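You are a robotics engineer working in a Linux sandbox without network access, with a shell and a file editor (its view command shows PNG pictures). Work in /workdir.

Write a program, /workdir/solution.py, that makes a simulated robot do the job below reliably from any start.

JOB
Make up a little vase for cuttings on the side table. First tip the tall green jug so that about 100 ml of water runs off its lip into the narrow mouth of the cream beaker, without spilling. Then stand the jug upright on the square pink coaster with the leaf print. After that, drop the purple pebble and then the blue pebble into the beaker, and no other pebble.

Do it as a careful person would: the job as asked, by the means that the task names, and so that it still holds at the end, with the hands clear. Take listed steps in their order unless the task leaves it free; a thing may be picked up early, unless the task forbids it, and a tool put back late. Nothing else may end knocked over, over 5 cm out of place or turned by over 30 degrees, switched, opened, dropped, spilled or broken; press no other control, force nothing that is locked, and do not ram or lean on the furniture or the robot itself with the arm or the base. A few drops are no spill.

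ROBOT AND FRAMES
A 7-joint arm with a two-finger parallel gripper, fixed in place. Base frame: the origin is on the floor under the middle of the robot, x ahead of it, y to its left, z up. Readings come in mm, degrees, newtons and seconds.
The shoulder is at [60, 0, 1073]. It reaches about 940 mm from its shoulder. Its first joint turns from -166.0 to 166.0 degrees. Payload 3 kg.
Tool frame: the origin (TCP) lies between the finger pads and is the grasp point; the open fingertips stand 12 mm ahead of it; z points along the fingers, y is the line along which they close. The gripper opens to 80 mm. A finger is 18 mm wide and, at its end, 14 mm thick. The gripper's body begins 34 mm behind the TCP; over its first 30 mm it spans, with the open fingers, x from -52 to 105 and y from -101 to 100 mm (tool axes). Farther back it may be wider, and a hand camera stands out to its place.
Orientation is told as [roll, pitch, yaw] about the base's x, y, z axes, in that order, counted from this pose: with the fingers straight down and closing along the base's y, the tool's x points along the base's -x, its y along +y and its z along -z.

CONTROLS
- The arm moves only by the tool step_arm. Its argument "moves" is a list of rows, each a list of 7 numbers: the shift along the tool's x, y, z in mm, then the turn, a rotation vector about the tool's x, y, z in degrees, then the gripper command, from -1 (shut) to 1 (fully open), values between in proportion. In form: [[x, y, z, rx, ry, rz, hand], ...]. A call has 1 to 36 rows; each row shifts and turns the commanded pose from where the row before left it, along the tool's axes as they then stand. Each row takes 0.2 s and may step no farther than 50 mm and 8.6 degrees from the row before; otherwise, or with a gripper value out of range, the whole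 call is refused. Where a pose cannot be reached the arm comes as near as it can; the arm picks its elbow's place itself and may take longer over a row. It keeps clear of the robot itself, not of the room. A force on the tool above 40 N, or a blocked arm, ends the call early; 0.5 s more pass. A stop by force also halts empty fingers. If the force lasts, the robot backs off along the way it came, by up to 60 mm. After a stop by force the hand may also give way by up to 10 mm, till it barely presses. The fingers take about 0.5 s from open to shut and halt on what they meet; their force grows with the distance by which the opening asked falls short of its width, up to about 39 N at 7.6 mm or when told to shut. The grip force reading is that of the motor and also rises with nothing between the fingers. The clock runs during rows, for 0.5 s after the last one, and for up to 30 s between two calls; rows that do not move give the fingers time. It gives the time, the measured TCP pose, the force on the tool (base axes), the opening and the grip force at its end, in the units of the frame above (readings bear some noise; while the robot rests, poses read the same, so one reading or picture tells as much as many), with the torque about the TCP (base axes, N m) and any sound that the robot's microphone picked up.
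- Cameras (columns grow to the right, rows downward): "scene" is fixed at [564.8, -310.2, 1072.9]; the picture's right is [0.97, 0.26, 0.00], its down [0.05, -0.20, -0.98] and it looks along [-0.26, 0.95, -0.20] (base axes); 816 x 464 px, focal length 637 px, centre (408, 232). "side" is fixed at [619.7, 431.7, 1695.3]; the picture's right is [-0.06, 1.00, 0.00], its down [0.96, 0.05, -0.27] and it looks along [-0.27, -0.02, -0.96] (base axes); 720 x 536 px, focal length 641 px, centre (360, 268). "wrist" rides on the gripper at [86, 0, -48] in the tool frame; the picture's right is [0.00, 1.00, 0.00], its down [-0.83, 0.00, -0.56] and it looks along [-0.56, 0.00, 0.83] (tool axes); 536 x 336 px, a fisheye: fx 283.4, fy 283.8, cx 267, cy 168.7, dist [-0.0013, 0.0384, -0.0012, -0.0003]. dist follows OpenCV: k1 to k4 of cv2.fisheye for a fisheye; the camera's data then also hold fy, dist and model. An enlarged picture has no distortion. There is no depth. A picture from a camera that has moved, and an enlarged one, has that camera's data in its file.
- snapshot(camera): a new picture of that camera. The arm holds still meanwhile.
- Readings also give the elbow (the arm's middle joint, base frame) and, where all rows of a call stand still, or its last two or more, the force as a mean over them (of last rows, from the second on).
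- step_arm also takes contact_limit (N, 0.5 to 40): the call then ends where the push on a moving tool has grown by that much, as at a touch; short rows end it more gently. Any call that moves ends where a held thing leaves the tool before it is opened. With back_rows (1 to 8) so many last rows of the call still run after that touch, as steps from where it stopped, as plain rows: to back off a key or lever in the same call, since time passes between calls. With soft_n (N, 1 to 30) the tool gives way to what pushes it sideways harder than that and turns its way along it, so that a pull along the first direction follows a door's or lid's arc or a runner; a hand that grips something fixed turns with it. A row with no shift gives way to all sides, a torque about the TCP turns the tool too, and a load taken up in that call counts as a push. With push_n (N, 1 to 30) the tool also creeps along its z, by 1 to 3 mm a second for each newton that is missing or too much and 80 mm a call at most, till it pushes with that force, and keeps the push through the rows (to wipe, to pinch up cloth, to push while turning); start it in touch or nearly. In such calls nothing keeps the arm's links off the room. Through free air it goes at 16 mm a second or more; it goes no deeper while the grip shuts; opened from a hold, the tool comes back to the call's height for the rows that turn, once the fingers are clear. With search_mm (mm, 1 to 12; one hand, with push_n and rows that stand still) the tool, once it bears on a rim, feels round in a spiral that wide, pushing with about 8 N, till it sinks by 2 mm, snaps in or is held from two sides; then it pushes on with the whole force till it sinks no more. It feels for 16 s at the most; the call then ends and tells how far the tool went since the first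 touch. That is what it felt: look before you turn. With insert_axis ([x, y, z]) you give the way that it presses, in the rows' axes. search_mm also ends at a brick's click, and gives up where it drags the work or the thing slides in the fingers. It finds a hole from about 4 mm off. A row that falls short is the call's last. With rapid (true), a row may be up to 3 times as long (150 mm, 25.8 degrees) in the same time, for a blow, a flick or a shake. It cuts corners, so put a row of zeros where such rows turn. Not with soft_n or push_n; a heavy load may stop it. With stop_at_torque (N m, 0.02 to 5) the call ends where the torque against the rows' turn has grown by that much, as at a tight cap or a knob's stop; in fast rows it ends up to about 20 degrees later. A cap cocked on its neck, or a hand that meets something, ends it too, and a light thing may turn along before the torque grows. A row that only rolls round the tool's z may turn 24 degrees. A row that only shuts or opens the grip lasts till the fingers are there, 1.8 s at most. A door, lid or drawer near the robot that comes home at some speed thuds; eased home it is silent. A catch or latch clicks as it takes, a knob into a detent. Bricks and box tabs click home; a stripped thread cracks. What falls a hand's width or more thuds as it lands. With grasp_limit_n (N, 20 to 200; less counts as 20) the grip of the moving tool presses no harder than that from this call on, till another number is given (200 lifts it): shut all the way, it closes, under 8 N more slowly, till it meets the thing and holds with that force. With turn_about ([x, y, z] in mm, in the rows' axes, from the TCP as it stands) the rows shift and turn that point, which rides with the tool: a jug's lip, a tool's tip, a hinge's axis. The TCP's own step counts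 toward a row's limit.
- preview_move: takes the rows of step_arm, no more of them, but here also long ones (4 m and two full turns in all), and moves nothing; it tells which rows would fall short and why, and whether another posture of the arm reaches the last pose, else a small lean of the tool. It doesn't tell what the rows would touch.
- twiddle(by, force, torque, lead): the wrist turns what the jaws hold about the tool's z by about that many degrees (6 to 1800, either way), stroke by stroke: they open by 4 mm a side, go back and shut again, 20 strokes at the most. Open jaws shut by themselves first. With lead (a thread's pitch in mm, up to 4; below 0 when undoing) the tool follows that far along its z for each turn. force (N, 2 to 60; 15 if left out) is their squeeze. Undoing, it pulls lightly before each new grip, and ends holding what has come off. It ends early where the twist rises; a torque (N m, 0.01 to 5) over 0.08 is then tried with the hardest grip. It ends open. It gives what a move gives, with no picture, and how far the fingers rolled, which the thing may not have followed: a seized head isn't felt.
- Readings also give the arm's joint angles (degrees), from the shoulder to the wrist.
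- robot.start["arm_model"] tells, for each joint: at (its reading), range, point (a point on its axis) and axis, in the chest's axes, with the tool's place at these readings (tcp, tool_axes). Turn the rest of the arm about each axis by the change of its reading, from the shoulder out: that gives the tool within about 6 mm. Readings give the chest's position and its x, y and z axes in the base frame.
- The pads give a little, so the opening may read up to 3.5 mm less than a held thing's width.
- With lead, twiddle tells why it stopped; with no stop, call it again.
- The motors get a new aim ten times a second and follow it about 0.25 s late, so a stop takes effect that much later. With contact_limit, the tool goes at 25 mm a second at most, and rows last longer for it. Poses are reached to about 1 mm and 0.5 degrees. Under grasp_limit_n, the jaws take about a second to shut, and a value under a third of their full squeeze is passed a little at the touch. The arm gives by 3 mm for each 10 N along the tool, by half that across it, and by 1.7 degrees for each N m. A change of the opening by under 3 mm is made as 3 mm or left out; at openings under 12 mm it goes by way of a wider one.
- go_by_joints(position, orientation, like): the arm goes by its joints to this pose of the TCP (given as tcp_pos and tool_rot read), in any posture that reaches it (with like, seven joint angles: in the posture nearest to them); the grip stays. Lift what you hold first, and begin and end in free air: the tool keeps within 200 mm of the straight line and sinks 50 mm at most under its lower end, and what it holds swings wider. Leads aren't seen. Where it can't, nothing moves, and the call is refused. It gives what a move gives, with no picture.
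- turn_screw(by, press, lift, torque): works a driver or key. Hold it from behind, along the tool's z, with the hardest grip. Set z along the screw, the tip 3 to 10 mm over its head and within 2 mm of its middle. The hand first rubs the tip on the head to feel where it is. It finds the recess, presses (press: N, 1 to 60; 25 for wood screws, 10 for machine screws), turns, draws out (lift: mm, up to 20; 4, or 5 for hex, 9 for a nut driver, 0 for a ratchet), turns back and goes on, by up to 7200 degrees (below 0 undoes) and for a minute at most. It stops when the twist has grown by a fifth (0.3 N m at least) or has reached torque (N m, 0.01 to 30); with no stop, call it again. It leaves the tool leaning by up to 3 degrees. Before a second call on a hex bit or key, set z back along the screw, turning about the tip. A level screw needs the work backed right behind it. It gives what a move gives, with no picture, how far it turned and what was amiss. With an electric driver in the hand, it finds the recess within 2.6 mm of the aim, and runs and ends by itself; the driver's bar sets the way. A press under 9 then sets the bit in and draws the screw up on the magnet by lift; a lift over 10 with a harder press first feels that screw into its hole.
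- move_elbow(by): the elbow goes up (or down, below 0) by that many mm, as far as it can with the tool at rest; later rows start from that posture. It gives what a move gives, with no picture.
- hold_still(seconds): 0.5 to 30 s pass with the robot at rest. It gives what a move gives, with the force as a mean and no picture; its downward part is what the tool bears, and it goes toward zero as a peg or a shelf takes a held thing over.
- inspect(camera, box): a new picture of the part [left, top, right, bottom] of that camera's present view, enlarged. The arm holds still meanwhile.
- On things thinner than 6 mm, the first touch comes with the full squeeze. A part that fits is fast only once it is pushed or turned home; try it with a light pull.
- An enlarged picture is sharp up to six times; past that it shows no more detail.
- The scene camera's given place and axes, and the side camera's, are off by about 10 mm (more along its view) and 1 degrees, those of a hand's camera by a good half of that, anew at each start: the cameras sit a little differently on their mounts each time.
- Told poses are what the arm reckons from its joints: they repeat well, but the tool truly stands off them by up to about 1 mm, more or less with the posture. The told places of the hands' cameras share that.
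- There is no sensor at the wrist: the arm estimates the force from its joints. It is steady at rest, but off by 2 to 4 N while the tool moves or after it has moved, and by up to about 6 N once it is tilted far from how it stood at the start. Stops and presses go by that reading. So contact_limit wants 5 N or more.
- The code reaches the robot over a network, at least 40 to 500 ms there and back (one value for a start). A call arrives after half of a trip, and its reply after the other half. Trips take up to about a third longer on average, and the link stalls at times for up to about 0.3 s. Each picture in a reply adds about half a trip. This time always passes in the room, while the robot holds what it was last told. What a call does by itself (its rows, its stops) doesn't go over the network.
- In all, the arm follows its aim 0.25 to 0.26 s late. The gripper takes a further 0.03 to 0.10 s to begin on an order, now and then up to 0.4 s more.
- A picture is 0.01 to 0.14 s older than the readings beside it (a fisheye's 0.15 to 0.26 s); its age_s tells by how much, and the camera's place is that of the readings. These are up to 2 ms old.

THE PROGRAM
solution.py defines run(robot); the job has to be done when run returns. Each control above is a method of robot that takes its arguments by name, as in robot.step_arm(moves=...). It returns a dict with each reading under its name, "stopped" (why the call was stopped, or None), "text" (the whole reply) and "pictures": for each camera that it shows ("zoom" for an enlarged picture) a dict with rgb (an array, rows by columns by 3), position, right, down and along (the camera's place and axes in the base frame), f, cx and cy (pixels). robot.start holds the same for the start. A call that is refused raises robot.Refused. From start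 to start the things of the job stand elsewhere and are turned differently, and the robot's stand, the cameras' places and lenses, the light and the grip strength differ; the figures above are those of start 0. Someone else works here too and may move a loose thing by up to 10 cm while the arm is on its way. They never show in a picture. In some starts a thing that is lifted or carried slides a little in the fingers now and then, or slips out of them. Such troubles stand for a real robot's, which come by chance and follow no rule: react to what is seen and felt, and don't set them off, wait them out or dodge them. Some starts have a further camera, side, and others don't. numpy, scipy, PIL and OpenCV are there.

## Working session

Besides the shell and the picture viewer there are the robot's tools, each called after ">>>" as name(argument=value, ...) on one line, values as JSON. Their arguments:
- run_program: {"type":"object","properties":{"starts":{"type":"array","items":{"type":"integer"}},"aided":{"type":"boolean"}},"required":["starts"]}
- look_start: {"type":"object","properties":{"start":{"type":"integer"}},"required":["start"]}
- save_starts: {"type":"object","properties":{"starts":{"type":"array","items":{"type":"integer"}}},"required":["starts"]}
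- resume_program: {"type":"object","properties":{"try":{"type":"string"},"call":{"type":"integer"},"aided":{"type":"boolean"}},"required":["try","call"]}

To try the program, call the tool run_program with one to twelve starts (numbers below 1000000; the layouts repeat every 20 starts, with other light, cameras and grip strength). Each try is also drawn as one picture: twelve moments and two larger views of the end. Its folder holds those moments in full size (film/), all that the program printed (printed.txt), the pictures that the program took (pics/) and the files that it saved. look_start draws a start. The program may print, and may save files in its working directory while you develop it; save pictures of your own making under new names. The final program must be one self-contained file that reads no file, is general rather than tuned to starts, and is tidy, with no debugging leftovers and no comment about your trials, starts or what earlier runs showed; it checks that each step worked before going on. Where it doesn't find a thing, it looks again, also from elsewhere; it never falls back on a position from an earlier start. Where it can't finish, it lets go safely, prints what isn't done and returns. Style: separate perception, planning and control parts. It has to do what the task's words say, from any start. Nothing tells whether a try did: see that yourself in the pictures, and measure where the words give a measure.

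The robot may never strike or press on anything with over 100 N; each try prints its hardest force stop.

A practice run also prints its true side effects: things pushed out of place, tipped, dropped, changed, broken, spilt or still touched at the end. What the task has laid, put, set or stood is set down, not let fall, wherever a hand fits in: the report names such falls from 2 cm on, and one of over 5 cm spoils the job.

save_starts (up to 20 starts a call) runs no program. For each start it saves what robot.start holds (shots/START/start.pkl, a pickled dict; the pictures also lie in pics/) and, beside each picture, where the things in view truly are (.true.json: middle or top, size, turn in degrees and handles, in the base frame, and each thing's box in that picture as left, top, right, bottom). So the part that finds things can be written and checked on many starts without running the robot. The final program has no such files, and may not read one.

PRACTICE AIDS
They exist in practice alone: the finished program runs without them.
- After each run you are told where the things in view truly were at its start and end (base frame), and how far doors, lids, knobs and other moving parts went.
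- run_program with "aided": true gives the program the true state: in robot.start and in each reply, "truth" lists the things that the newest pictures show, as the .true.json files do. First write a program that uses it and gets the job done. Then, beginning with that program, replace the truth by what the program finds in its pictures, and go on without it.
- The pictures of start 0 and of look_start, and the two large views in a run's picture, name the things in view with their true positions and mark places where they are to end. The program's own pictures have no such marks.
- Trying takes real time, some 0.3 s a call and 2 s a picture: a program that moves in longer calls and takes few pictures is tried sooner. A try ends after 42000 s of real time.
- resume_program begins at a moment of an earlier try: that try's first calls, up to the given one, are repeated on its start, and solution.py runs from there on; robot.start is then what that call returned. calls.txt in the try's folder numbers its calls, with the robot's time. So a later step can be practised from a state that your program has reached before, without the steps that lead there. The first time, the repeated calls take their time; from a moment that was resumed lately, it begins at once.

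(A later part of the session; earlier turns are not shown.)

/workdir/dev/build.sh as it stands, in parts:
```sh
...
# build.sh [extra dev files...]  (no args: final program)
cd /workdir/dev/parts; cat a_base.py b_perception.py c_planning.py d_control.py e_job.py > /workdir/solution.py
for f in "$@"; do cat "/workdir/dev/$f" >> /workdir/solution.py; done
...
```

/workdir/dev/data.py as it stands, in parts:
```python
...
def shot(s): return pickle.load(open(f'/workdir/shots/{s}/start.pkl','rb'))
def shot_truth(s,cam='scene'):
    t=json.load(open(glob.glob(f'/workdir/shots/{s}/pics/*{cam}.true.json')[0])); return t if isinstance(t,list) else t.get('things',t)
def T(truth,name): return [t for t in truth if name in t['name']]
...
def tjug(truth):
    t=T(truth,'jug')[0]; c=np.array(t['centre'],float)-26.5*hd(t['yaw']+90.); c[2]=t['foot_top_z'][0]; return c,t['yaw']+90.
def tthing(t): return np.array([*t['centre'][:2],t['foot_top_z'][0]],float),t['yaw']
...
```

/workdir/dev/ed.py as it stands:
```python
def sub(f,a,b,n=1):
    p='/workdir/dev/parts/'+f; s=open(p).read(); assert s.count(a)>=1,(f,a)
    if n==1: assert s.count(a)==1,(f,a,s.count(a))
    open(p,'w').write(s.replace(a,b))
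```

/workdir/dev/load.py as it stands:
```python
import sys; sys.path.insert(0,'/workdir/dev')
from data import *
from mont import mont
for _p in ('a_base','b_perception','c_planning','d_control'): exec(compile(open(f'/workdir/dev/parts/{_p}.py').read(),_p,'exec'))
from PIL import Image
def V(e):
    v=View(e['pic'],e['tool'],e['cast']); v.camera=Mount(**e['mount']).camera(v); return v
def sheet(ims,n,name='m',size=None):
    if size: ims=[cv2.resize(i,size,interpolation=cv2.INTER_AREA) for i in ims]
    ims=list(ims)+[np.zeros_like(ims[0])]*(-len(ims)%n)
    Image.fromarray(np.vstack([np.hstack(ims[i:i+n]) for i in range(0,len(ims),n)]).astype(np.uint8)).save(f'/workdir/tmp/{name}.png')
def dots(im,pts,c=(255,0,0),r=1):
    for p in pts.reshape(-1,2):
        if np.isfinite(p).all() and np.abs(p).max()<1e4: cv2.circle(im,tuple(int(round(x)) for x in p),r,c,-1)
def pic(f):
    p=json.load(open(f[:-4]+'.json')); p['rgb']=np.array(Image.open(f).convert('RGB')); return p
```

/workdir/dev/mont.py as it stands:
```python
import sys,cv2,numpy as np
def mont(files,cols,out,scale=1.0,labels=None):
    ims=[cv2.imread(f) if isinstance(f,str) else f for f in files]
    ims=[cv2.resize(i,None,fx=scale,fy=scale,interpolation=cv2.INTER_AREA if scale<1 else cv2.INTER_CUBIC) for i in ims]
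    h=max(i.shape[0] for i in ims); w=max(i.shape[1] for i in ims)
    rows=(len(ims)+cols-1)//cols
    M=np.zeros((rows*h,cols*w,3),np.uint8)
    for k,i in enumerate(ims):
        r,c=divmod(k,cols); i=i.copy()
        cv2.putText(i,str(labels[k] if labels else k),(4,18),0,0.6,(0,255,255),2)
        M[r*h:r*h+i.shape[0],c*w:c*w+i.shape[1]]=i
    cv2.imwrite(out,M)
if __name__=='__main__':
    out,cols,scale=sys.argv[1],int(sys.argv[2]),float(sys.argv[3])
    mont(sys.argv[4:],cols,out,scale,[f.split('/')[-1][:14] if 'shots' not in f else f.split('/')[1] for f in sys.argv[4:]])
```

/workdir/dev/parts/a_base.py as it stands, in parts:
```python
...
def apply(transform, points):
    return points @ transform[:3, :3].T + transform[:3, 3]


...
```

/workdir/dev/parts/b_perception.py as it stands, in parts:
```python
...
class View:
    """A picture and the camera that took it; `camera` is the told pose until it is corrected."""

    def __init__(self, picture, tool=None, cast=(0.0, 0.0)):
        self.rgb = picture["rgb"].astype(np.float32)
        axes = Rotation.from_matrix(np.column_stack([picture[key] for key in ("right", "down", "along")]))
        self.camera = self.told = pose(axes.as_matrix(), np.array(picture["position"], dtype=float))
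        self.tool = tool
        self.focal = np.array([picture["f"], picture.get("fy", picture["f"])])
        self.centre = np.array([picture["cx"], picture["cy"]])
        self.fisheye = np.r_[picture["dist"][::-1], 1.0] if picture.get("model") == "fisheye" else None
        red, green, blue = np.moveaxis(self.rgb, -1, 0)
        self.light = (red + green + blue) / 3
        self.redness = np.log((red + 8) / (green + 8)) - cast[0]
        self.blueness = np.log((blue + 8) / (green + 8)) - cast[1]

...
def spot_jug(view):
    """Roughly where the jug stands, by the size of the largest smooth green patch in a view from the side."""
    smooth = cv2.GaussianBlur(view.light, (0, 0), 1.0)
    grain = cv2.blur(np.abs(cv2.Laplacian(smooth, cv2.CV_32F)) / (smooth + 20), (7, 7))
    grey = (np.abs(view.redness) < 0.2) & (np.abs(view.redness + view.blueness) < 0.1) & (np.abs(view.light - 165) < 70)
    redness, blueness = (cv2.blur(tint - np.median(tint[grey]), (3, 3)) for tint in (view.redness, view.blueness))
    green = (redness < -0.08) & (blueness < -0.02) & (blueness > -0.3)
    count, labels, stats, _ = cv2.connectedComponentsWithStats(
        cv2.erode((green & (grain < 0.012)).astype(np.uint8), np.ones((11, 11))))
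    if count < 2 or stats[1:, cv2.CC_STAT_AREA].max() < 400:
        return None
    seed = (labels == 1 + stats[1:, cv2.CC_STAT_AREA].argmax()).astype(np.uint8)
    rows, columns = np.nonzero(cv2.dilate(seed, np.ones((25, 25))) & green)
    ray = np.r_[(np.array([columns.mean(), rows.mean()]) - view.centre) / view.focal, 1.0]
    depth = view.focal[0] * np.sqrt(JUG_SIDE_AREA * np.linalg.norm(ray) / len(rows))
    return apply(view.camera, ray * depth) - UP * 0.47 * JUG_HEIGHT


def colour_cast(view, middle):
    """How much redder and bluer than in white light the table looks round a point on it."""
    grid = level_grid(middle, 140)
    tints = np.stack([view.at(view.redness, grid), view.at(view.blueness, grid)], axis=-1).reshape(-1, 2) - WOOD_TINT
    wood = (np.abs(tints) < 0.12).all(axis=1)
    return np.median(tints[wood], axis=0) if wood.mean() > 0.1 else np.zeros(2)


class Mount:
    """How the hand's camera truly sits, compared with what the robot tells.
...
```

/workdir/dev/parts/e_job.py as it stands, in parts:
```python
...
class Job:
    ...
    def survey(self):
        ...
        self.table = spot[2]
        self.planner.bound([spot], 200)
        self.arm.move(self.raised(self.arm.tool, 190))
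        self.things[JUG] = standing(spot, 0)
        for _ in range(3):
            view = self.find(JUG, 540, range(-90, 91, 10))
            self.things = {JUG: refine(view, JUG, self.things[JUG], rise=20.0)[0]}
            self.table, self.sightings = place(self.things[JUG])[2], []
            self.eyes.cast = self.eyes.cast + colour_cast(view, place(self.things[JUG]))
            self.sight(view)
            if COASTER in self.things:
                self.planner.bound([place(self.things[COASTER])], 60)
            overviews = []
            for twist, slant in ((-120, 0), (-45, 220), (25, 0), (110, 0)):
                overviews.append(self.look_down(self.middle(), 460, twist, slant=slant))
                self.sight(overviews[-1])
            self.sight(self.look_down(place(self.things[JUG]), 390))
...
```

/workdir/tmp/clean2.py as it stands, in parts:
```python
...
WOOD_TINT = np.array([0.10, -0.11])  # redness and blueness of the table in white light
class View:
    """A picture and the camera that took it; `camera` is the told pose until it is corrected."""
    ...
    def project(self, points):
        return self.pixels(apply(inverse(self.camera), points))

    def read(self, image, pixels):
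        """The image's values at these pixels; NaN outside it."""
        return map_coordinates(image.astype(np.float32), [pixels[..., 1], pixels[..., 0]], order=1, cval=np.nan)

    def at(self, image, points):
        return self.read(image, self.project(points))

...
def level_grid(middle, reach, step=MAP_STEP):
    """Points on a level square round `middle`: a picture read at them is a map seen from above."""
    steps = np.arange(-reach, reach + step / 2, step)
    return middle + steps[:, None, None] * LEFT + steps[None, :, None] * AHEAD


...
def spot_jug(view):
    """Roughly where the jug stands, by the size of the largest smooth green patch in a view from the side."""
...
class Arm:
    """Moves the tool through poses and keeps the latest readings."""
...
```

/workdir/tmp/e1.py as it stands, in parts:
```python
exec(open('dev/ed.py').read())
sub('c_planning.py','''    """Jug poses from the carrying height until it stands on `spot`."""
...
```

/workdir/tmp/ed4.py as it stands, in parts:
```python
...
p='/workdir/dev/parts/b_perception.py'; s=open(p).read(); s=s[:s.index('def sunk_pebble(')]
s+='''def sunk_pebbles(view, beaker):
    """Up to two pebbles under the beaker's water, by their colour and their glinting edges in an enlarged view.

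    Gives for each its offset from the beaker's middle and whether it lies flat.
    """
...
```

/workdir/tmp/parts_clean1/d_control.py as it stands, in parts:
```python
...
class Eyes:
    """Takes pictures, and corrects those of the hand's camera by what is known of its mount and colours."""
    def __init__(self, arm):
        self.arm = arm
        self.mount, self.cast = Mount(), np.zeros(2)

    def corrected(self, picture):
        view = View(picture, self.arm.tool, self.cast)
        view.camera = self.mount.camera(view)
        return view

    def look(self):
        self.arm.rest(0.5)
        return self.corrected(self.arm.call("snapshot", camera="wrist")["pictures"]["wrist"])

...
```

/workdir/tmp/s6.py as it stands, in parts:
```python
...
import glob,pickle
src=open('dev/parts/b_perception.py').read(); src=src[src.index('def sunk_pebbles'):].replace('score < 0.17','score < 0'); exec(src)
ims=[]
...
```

>>> save_starts(starts=[1100,1101,1102,1103,1104,1105,1106,1107,1108,1109,1110,1111,1112,1113,1114,1115,1116,1117,1118,704])

```text
shots/1100: start.pkl, pics/000_scene.true.json, pics/000_wrist.true.json, pics/000_side.true.json
shots/1101: start.pkl, pics/000_scene.true.json, pics/000_wrist.true.json, pics/000_side.true.json
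shots/1102: start.pkl, pics/000_scene.true.json, pics/000_wrist.true.json, pics/000_side.true.json
shots/1103: start.pkl, pics/000_scene.true.json, pics/000_wrist.true.json, pics/000_side.true.json
shots/1104: start.pkl, pics/000_scene.true.json, pics/000_wrist.true.json, pics/000_side.true.json
shots/1105: start.pkl, pics/000_scene.true.json, pics/000_wrist.true.json, pics/000_side.true.json
shots/1106: start.pkl, pics/000_scene.true.json, pics/000_wrist.true.json, pics/000_side.true.json
shots/1107: start.pkl, pics/000_scene.true.json, pics/000_wrist.true.json, pics/000_side.true.json
shots/1108: start.pkl, pics/000_scene.true.json, pics/000_wrist.true.json, pics/000_side.true.json
shots/1109: start.pkl, pics/000_scene.true.json, pics/000_wrist.true.json, pics/000_side.true.json
shots/1110: start.pkl, pics/000_scene.true.json, pics/000_wrist.true.json, pics/000_side.true.json
shots/1111: start.pkl, pics/000_scene.true.json, pics/000_wrist.true.json, pics/000_side.true.json
shots/1112: start.pkl, pics/000_scene.true.json, pics/000_wrist.true.json, pics/000_side.true.json
shots/1113: start.pkl, pics/000_scene.true.json, pics/000_wrist.true.json, pics/000_side.true.json
shots/1114: start.pkl, pics/000_scene.true.json, pics/000_wrist.true.json, pics/000_side.true.json
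shots/1115: start.pkl, pics/000_scene.true.json, pics/000_wrist.true.json, pics/000_side.true.json
shots/1116: start.pkl, pics/000_scene.true.json, pics/000_wrist.true.json, pics/000_side.true.json
shots/1117: start.pkl, pics/000_scene.true.json, pics/000_wrist.true.json, pics/000_side.true.json
shots/1118: start.pkl, pics/000_scene.true.json, pics/000_wrist.true.json, pics/000_side.true.json
shots/704: start.pkl, pics/000_scene.true.json, pics/000_wrist.true.json, pics/000_side.true.json
```

```bash
cd /workdir && cat > tmp/c2.py <<'E'
exec(open('dev/load.py').read())
import os
np.set_printoptions(precision=3)
rows=[];bad=[]
for s in sorted(map(int,os.listdir('shots'))):
    st=shot(s); tr=shot_truth(s)+shot_truth(s,'wrist'); j,_=tjug(tr); b=tthing(T(tr,'beaker')[0])[0]; c=tthing(T(tr,'coaster')[0])[0]
    mid=(j+b+c)/3; r=[s]
    for cam in ('wrist','scene'):
        v=View(st['pictures'][cam]); g=level_grid(mid,100)
        t=np.stack([v.at(x,g).ravel() for x in (cv2.blur(v.redness,(3,3)),cv2.blur(v.blueness,(3,3)),v.light)],1); t=t[np.isfinite(t).all(1)]
        if len(t)<500: r+=[np.nan]*3; continue
        q=t[::17]; n=(np.abs(q[:,None,:2]-q[None,:,:2])<0.03).all(2).sum(1); m=(np.abs(t[:,:2]-q[n.argmax(),:2])<0.05).all(1)
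        r+=list(np.median(t[m],0)-[*WOOD_TINT,0])
    sp=spot_jug(View(st['pictures']['scene']))
    r+=list(sp-j) if sp is not None else [np.nan]*3
    rows.append(r)
rows=np.array(rows); np.save('tmp/casts.npy',rows)
print('n',len(rows),'nan',np.isnan(rows).sum(0)); print('mean',np.nanmean(rows,0)[1:]); print('sd',np.nanstd(rows,0)[1:])
for k,n in enumerate('wr wb wl sr sb sl dx dy dz'.split(),1):
    o=[i for i in np.argsort(rows[:,k]) if np.isfinite(rows[i,k])]; print(n,*['%d:%.2f'%(rows[i,0],rows[i,k]) for i in o[:4]+o[-4:]])
print(rows[np.isnan(rows[:,7]),0])
E
python3 tmp/c2.py
```

```text
n 140 nan [0 0 0 0 0 0 0 0 0 0]
mean [ -0.058   0.004 133.815  -0.035   0.009 126.599   4.659 -10.102 -13.844]
sd [ 0.119  0.03  21.704  0.099  0.028 28.382 28.036 26.777 18.015]
wr 1024:-0.34 18:-0.32 1097:-0.31 1025:-0.31 1022:0.05 1079:0.06 1036:0.06 704:0.16
wb 704:-0.09 1115:-0.06 1082:-0.06 1030:-0.05 1091:0.06 1014:0.06 1072:0.07 1048:0.08
wl 18:75.72 1043:90.60 0:95.21 1024:95.76 1091:183.46 1050:185.36 1035:190.09 1051:208.03
sr 1080:-0.35 14:-0.32 1047:-0.31 1100:-0.30 1099:0.06 1008:0.07 1022:0.07 1078:0.10
sb 1008:-0.07 1005:-0.06 1099:-0.05 1037:-0.04 1020:0.07 1100:0.07 1080:0.07 1094:0.09
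sl 1002:86.17 1108:88.66 1009:88.69 1048:88.70 1080:203.57 1060:215.78 1100:225.93 1059:230.06
dx 1056:-51.64 1097:-38.13 1077:-37.50 1116:-37.24 10:83.85 1002:91.19 1050:104.13 1090:113.08
dy 1002:-155.97 1098:-95.48 1000:-89.07 15:-76.97 1107:25.03 8:26.44 1059:47.26 7:51.90
dz 1002:-80.42 1050:-67.64 7:-53.04 1058:-53.01 1070:18.74 1069:21.15 1065:22.19 1103:27.30
[]
```

```bash
cd /workdir && sed -i 's/t=t\[np.isfinite(t).all(1)\]/t=t[np.isfinite(t).all(1)\&(t[:,0]>-0.06)]/' tmp/c2.py && python3 tmp/c2.py | head -9; cat > tmp/c3.py <<'E'
exec(open('dev/load.py').read())
r=np.load('tmp/casts.npy'); r=r[np.isfinite(r[:,1])]
o=np.argsort(r[:,1]); ss=[int(r[i,0]) for i in [*o[:4],*o[-4:]]]
sheet([shot(s)['pictures']['wrist']['rgb'] for s in ss],4,size=(335,210)); print(ss)
E
python3 tmp/c3.py
```

```text
n 140 nan [0 0 0 0 0 0 0 0 0 0]
mean [  0.003   0.001 125.772   0.001   0.01  122.101   4.659 -10.102 -13.844]
sd [ 0.03   0.03  15.628  0.042  0.031 19.886 28.036 26.777 18.015]
wr 1072:-0.09 1048:-0.08 1100:-0.07 1044:-0.05 1079:0.06 1036:0.06 1074:0.06 704:0.16
wb 704:-0.09 1055:-0.06 1082:-0.06 1071:-0.06 1086:0.06 1072:0.06 1100:0.07 1048:0.07
wl 1043:90.76 1020:92.47 0:95.13 1011:95.80 1044:158.76 1100:159.16 1088:167.54 1104:170.70
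sr 0:-0.15 1094:-0.15 1080:-0.10 1058:-0.07 1008:0.07 1022:0.07 1078:0.10 1089:0.32
sb 1008:-0.07 1005:-0.06 1015:-0.06 1099:-0.05 1100:0.06 1020:0.07 1080:0.07 1089:0.20
sl 1002:86.23 1009:88.68 1048:88.68 1108:88.89 1100:167.66 0:178.22 1059:178.81 1089:185.35
[1072, 1048, 1100, 1044, 1079, 1036, 1074, 704]
```

View /workdir/tmp/m.png

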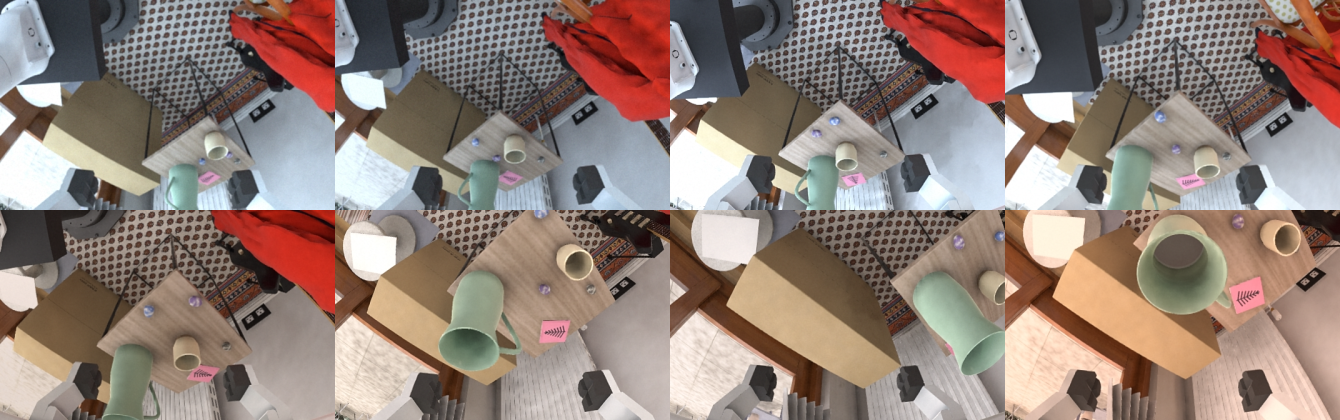

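```bash
cd /workdir && cat > tmp/c4.py <<'E'
exec(open('dev/load.py').read())
np.set_printoptions(precision=3)
R=np.load('tmp/casts.npy'); out=[]; ims=[]
class Rb: pass
for r in R:
    st=shot(int(r[0])); rb=Rb(); rb.start=st; arm=Arm(rb); v=View(st['pictures']['wrist'],arm.tool)
    pts=apply(arm.tool,np.array([[10,s*(arm.opening/2+y),z] for s in (-1,1) for y in np.arange(12,22.,1) for z in np.arange(-28,-14.,1)]))
    t=[np.nanmedian(v.at(x,pts)) for x in (v.redness,v.blueness,v.light)]
    g=v.light; hp=g-cv2.GaussianBlur(g,(0,0),1.2); noise=np.percentile(np.sqrt(cv2.blur(hp**2,(15,15)))[(g>70)&(g<200)],5)
    c=v.redness-cv2.GaussianBlur(v.redness,(0,0),3); cn=np.percentile(np.sqrt(cv2.blur(c**2,(15,15)))[(g>70)&(g<200)],5)
    e=lambda im:np.percentile(np.hypot(*np.gradient(im)),99.5); sharp=e(g)/e(cv2.GaussianBlur(g,(0,0),1.5))
    out.append([r[0],t[0]-r[1],t[1]-r[2],t[2],noise,cn*100,sharp,arm.opening])
    if r[0] in (704,1072,1,1104): im=st['pictures']['wrist']['rgb'].copy(); dots(im,v.project(pts),(255,0,0),0); ims.append(im[200:])
out=np.array(out); print(out.mean(0)[1:],out.std(0)[1:])
for k,n in enumerate('dr db light noise cnoise sharp'.split(),1):
    o=list(np.argsort(out[:,k])); print(n,*['%d:%.2f'%(out[i,0],out[i,k]) for i in o[:4]+o[-4:]])
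sheet(ims,2)
E
python3 tmp/c4.py
```

```text
[ -0.01    0.01  192.657   0.983   0.493   1.926  80.009] [ 0.014  0.013 22.201  0.355  0.15   0.226  0.077]
dr 1043:-0.05 1046:-0.05 1088:-0.05 1023:-0.04 13:0.02 1052:0.03 1071:0.03 1055:0.04
db 1052:-0.03 1044:-0.02 13:-0.02 1100:-0.01 1042:0.04 1088:0.04 1055:0.04 1071:0.05
light 1029:146.16 1030:146.87 12:154.72 1093:154.84 1010:248.65 1041:249.99 1052:252.34 1088:254.82
noise 1109:0.46 1049:0.46 1047:0.48 1007:0.50 1023:1.73 1043:1.81 1073:1.83 1103:1.85
cnoise 1097:0.29 1007:0.29 1109:0.29 2:0.30 1073:0.82 1023:0.89 1043:0.94 1103:1.00
sharp 1109:1.52 1065:1.52 1099:1.53 1064:1.54 1032:2.39 7:2.40 1115:2.46 1103:2.60
```

View /workdir/tmp/m.png

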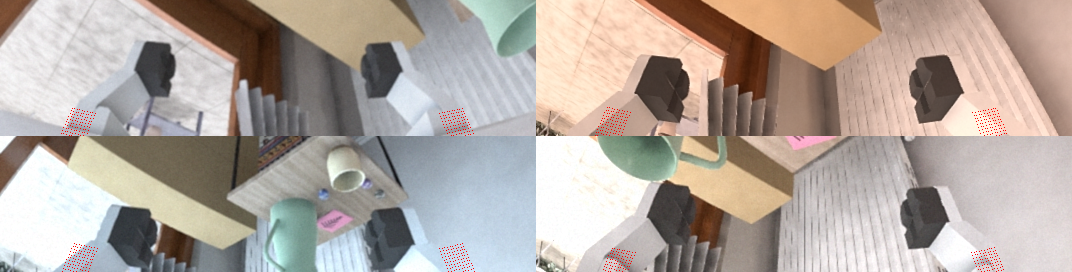

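```bash
cd /workdir && python3 - <<'E'
exec(open('dev/ed.py').read())
sub('b_perception.py','''    """A picture and the camera that took it; `camera` is the told pose until it is corrected."""
''','''    """A picture, freed of its colour cast, and its camera; `camera` is the told pose until it is corrected."""
''')
sub('b_perception.py','''        self.rgb = picture["rgb"].astype(np.float32)
''','''        gains = np.exp([-cast[0], 0.0, -cast[1]])
        self.rgb = np.minimum(picture["rgb"] * gains, 255 * gains.min()).astype(np.float32)
''')
sub('b_perception.py','(green + 8)) - cast[0]','(green + 8))')
sub('b_perception.py','(green + 8)) - cast[1]','(green + 8))')
sub('b_perception.py','''def colour_cast(view, middle):
''','''def finger_cast(view, opening):
    """How much redder and bluer than in white light the hand's own grey fingers look."""
    points = apply(view.tool, np.array([[9, side * (opening / 2 + out), z] for side in (-1, 1)
                                        for out in range(8, 14) for z in range(-28, 4)]))
    sound = view.at(view.rgb.max(axis=-1), points) < 245
    return np.array([np.median(view.at(tint, points)[sound]) if sound.any() else 0.0
                     for tint in (view.redness, view.blueness)])


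def table_cast(view, middle):
''')
sub('e_job.py','colour_cast(','table_cast(')
sub('d_control.py','''        self.mount, self.cast = Mount(), np.zeros(2)
''','''        self.mount = Mount()
        self.cast = finger_cast(View(arm.readings["pictures"]["wrist"], arm.tool), arm.opening)
''')
E
cat > tmp/c5.py <<'E'
exec(open('dev/load.py').read())
np.set_printoptions(precision=3)
R=np.load('tmp/casts.npy'); out=[]
class Rb: pass
for r in R:
    rb=Rb(); rb.start=shot(int(r[0])); out.append([r[0],*(Eyes(Arm(rb)).cast-r[1:3])])
out=np.array(out); print(out.mean(0)[1:],out.std(0)[1:],out[out[:,0]==704])
for k in (1,2):
    o=list(np.argsort(out[:,k])); print(*['%d:%.3f'%(out[i,0],out[i,k]) for i in o[:4]+o[-4:]])
# scene camera under strong casts
for c in ((0,0),(0.17,-0.1),(-0.15,0.15),(0.1,0.1),(-0.1,-0.1)):
    es=[]
    for r in R[::2]:
        s=int(r[0]); p=dict(shot(s)['pictures']['scene']); p['rgb']=np.clip(p['rgb']*np.exp([c[0],0,c[1]]),0,255)
        sp=spot_jug(View(p)); es.append(np.inf if sp is None else np.linalg.norm(sp-tjug(shot_truth(s))[0]))
    es=np.array(es); print(c,'none',np.isinf(es).sum(),np.sort(es[np.isfinite(es)])[-5:].round())
E
python3 tmp/c5.py
```

```text
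[-0.005  0.008] [0.019 0.012] [[704.      0.026  -0.013]]
1043:-0.048 1023:-0.043 1083:-0.040 3:-0.035 1100:0.038 1055:0.041 1088:0.053 1071:0.108
1044:-0.025 13:-0.018 1004:-0.017 1045:-0.015 1042:0.029 1071:0.029 1082:0.034 1055:0.042
(0, 0) none 0 [72. 81. 81. 87. 89.]
(0.17, -0.1) none 2 [ 133.  170.  417.  452. 1375.]
(-0.15, 0.15) none 0 [ 81.  83.  90.  93. 107.]
(0.1, 0.1) none 70 []
(-0.1, -0.1) none 0 [493. 536. 598. 611. 712.]
```

```bash
cd /workdir && python3 - <<'E'
exec(open('dev/ed.py').read())
sub('b_perception.py','''    grey = (np.abs(view.redness) < 0.2) & (np.abs(view.redness + view.blueness) < 0.1) & (np.abs(view.light - 165) < 70)
    redness, blueness = (cv2.blur(tint - np.median(tint[grey]), (3, 3)) for tint in (view.redness, view.blueness))
''','''    redness, blueness = (cv2.blur(tint, (3, 3)) for tint in (view.redness, view.blueness))
    for leeway in (0.4, 0.1):
        grey = (np.abs(redness) < 2 * leeway) & (np.abs(redness + blueness) < leeway) & (np.abs(view.light - 165) < 70)
        redness, blueness = (tint - np.median(tint[grey]) for tint in (redness, blueness))
''')
E
sed -i 's/R\[::2\]/R/' tmp/c5.py; python3 tmp/c5.py | tail -5; cat > tmp/c6.py <<'E'
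exec(open('dev/load.py').read())
class Rb: pass
ims=[]
for s in (1071,1088,1043,1055):
    rb=Rb(); rb.start=shot(s); arm=Arm(rb); v=View(rb.start['pictures']['wrist'],arm.tool); im=rb.start['pictures']['wrist']['rgb'].copy()
    dots(im,v.project(apply(arm.tool,np.array([[9,d*(40+o),z] for d in(-1,1) for o in (8,13) for z in range(-28,4,2)]))),(0,255,0),0); ims.append(im[200:])
sheet(ims,2)
E
python3 tmp/c6.py
```

```text
(0, 0) none 0 [124. 132. 135. 199. 347.]
(0.17, -0.1) none 0 [124. 124. 132. 294. 295.]
(-0.15, 0.15) none 0 [122. 147. 181. 233. 386.]
(0.1, 0.1) none 0 [352. 409. 512. 546. 695.]
(-0.1, -0.1) none 0 [111. 123. 139. 212. 224.]
```

View /workdir/tmp/m.png

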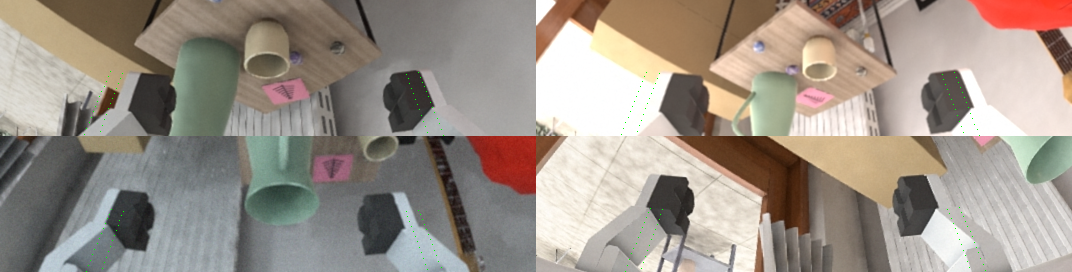

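```bash
cd /workdir && md5sum solution.py tmp/clean2.py && cat dev/build.sh && wc -l dev/parts/*.py && cat dev/parts/a_base.py
```

```text
11d3de7bd930ddad381d65205226637a  solution.py
11d3de7bd930ddad381d65205226637a  tmp/clean2.py
#!/bin/bash
# build.sh [extra dev files...]  (no args: final program)
cd /workdir/dev/parts; cat a_base.py b_perception.py c_planning.py d_control.py e_job.py > /workdir/solution.py
for f in "$@"; do cat "/workdir/dev/$f" >> /workdir/solution.py; done
python3 -m py_compile /workdir/solution.py && wc -l /workdir/solution.py
  142 dev/parts/a_base.py
  494 dev/parts/b_perception.py
  405 dev/parts/c_planning.py
  116 dev/parts/d_control.py
  542 dev/parts/e_job.py
   45 dev/parts/z_dev.py
 1744 total
"""Pour 100 ml from the jug into the beaker, stand the jug on the coaster, drop in two pebbles.

Lengths are in mm, angles in degrees, and poses are 4 x 4 matrices in the robot's base frame.
"""
from contextlib import suppress
from itertools import takewhile

import cv2
import numpy as np
from scipy.ndimage import gaussian_filter1d, map_coordinates
from scipy.optimize import brentq
from scipy.spatial.transform import Rotation
from scipy.stats import trim_mean

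# ---------------------------------------------------------------------------------------------
# Geometry and the shapes of the things
# ---------------------------------------------------------------------------------------------

AHEAD, LEFT, UP = np.eye(3)
TOOL_DOWN = np.diag([-1.0, 1.0, -1.0])

# The jug's frame: origin in the middle of its foot, x toward the handle. Profiles are (r, z).
JUG_WALL = np.array([[65.0, 0.5], [62.0, 80.5], [44.7, 170.2], [55.0, 230.0]])
JUG_INSIDE = np.array([[62.4, 3.0], [59.5, 80.5], [42.2, 170.2], [52.5, 230.0]])
JUG_HANDLE = np.array([[70, 197], [96, 191], [105, 183], [111.5, 173], [109, 156], [98, 135], [81, 97]])
HANDLE_RADIUS = 6.3
HANDLE_ARM = np.array([0.891, 0.0, -0.454])  # the direction of its top arm
HANDLE_GRIP = np.array([91.1, 0.0, 179.4])
JUG_HEIGHT, JUG_RADIUS, JUG_SIDE_AREA = 230.0, 65.0, 24500.0
LIP = np.array([-55.0, 0.0, JUG_HEIGHT])
TOE = np.array([-JUG_RADIUS, 0.0, 0.0])

BEAKER_HEIGHT, BEAKER_RADIUS, BEAKER_MOUTH = 85.0, 38.0, 32.4
BEAKER_INSIDE = np.array([[26.7, 8.0], [31.0, 14.0], [33.7, 27.0], [33.4, 60.0], [32.4, 85.0]])
COASTER_HEIGHT, COASTER_SIDE = 5.0, 95.0
PEBBLE_SIZE, PEBBLE_ML = np.array([36.0, 27.0, 19.0]), 10.0

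TARGET_ML = 100.0


class Trouble(Exception):
    """A step did not work out."""


class FellShort(Trouble):
    """The arm did not get to a pose."""


def unit(v):
    return v / np.linalg.norm(v, axis=-1, keepdims=True)


def heading(degrees):
    a = np.radians(degrees)
    return np.stack([np.cos(a), np.sin(a), np.zeros_like(a)], axis=-1)


def bearing(v):
    return float(np.degrees(np.arctan2(v[1], v[0])))


def wrap(degrees):
    return (degrees + 180.0) % 360.0 - 180.0


def gap(a, b):
    """Distance between two points as seen from above."""
    return float(np.hypot(a[0] - b[0], a[1] - b[1]))


def spin(vector):
    """Rotation matrix of a rotation vector in degrees."""
    return Rotation.from_rotvec(np.radians(vector)).as_matrix()


def spin_vector(matrix):
    return np.degrees(Rotation.from_matrix(matrix).as_rotvec())


def axes_from(z, x):
    z = unit(z)
    x = unit(x - z * (x @ z))
    return np.column_stack([x, np.cross(z, x), z])


def pose(axes, at, point=np.zeros(3)):
    """The pose with these axes that has its own `point` at the place `at`."""
    result = np.eye(4)
    result[:3, :3], result[:3, 3] = axes, at - axes @ point
    return result


def standing(at, yaw):
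    return pose(spin(UP * yaw), at)


def apply(transform, points):
    return points @ transform[:3, :3].T + transform[:3, 3]


def inverse(transform):
    return np.linalg.inv(transform)


def shifted(transform, by):
    return pose(transform[:3, :3], place(transform) + by)


def backed(tool, distance):
    """The tool's pose drawn back along its fingers."""
    return shifted(tool, -distance * tool[:3, 2])


def between(start, end, part, pivot=np.zeros(3)):
    """The pose a part of the way from one pose to another, on which its point `pivot` goes straight."""
    turn = spin_vector(start[:3, :3].T @ end[:3, :3])
    return pose(start[:3, :3] @ spin(turn * part), apply(start, pivot) * (1 - part) + apply(end, pivot) * part, pivot)


def place(transform):
    return transform[:3, 3]


def yaw_of(transform):
    return bearing(transform[:3, 0])


def tilt_of(transform):
    return float(np.degrees(np.arccos(np.clip(transform[2, 2], -1, 1))))


def oval_size(points, width, yaw):
    """How many times as large as a pebble's outline, seen from above, the like ovals through the points are."""
    return np.linalg.norm(points @ spin(UP * yaw) / [PEBBLE_SIZE[0], width, 1], axis=-1) * 2


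def volume(inside, level):
    """The ml that an upright vessel with the profile `inside` holds up to a level."""
    heights = np.linspace(inside[0, 1], level, 50)
    return float(np.pi * np.mean(np.interp(heights, inside[:, 1], inside[:, 0]) ** 2) * (level - inside[0, 1]) / 1000)
```

```bash
cd /workdir && cat dev/parts/{a_base,b_perception,c_planning,d_control,e_job}.py > tmp/cur.py; diff tmp/clean2.py tmp/cur.py; cat tmp/c5.py; cat dev/load.py
```

```text
153c153
<     """A picture and the camera that took it; `camera` is the told pose until it is corrected."""
---
>     """A picture, freed of its colour cast, and its camera; `camera` is the told pose until it is corrected."""
156c156,157
<         self.rgb = picture["rgb"].astype(np.float32)
---
>         gains = np.exp([-cast[0], 0.0, -cast[1]])
>         self.rgb = np.minimum(picture["rgb"] * gains, 255 * gains.min()).astype(np.float32)
165,166c166,167
<         self.redness = np.log((red + 8) / (green + 8)) - cast[0]
<         self.blueness = np.log((blue + 8) / (green + 8)) - cast[1]
---
>         self.redness = np.log((red + 8) / (green + 8))
>         self.blueness = np.log((blue + 8) / (green + 8))
471,472c472,475
<     grey = (np.abs(view.redness) < 0.2) & (np.abs(view.redness + view.blueness) < 0.1) & (np.abs(view.light - 165) < 70)
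<     redness, blueness = (cv2.blur(tint - np.median(tint[grey]), (3, 3)) for tint in (view.redness, view.blueness))
---
>     redness, blueness = (cv2.blur(tint, (3, 3)) for tint in (view.redness, view.blueness))
>     for leeway in (0.4, 0.1):
>         grey = (np.abs(redness) < 2 * leeway) & (np.abs(redness + blueness) < leeway) & (np.abs(view.light - 165) < 70)
>         redness, blueness = (tint - np.median(tint[grey]) for tint in (redness, blueness))
485c488,497
< def colour_cast(view, middle):
---
> def finger_cast(view, opening):
>     """How much redder and bluer than in white light the hand's own grey fingers look."""
>     points = apply(view.tool, np.array([[9, side * (opening / 2 + out), z] for side in (-1, 1)
>                                         for out in range(8, 14) for z in range(-28, 4)]))
>     sound = view.at(view.rgb.max(axis=-1), points) < 245
>     return np.array([np.median(view.at(tint, points)[sound]) if sound.any() else 0.0
>                      for tint in (view.redness, view.blueness)])
> 
> 
> def table_cast(view, middle):
1127c1139,1140
<         self.mount, self.cast = Mount(), np.zeros(2)
---
>         self.mount = Mount()
>         self.cast = finger_cast(View(arm.readings["pictures"]["wrist"], arm.tool), arm.opening)
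1281c1294
<             self.eyes.cast = self.eyes.cast + colour_cast(view, place(self.things[JUG]))
---
>             self.eyes.cast = self.eyes.cast + table_cast(view, place(self.things[JUG]))
exec(open('dev/load.py').read())
np.set_printoptions(precision=3)
R=np.load('tmp/casts.npy'); out=[]
class Rb: pass
for r in R:
    rb=Rb(); rb.start=shot(int(r[0])); out.append([r[0],*(Eyes(Arm(rb)).cast-r[1:3])])
out=np.array(out); print(out.mean(0)[1:],out.std(0)[1:],out[out[:,0]==704])
for k in (1,2):
    o=list(np.argsort(out[:,k])); print(*['%d:%.3f'%(out[i,0],out[i,k]) for i in o[:4]+o[-4:]])
# scene camera under strong casts
for c in ((0,0),(0.17,-0.1),(-0.15,0.15),(0.1,0.1),(-0.1,-0.1)):
    es=[]
    for r in R:
        s=int(r[0]); p=dict(shot(s)['pictures']['scene']); p['rgb']=np.clip(p['rgb']*np.exp([c[0],0,c[1]]),0,255)
        sp=spot_jug(View(p)); es.append(np.inf if sp is None else np.linalg.norm(sp-tjug(shot_truth(s))[0]))
    es=np.array(es); print(c,'none',np.isinf(es).sum(),np.sort(es[np.isfinite(es)])[-5:].round())
import sys; sys.path.insert(0,'/workdir/dev')
from data import *
from mont import mont
for _p in ('a_base','b_perception','c_planning','d_control'): exec(compile(open(f'/workdir/dev/parts/{_p}.py').read(),_p,'exec'))
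from PIL import Image
def V(e):
    v=View(e['pic'],e['tool'],e['cast']); v.camera=Mount(**e['mount']).camera(v); return v
def sheet(ims,n,name='m',size=None):
    if size: ims=[cv2.resize(i,size,interpolation=cv2.INTER_AREA) for i in ims]
    ims=list(ims)+[np.zeros_like(ims[0])]*(-len(ims)%n)
    Image.fromarray(np.vstack([np.hstack(ims[i:i+n]) for i in range(0,len(ims),n)]).astype(np.uint8)).save(f'/workdir/tmp/{name}.png')
def dots(im,pts,c=(255,0,0),r=1):
    for p in pts.reshape(-1,2):
        if np.isfinite(p).all() and np.abs(p).max()<1e4: cv2.circle(im,tuple(int(round(x)) for x in p),r,c,-1)
def pic(f):
    p=json.load(open(f[:-4]+'.json')); p['rgb']=np.array(Image.open(f).convert('RGB')); return p
```

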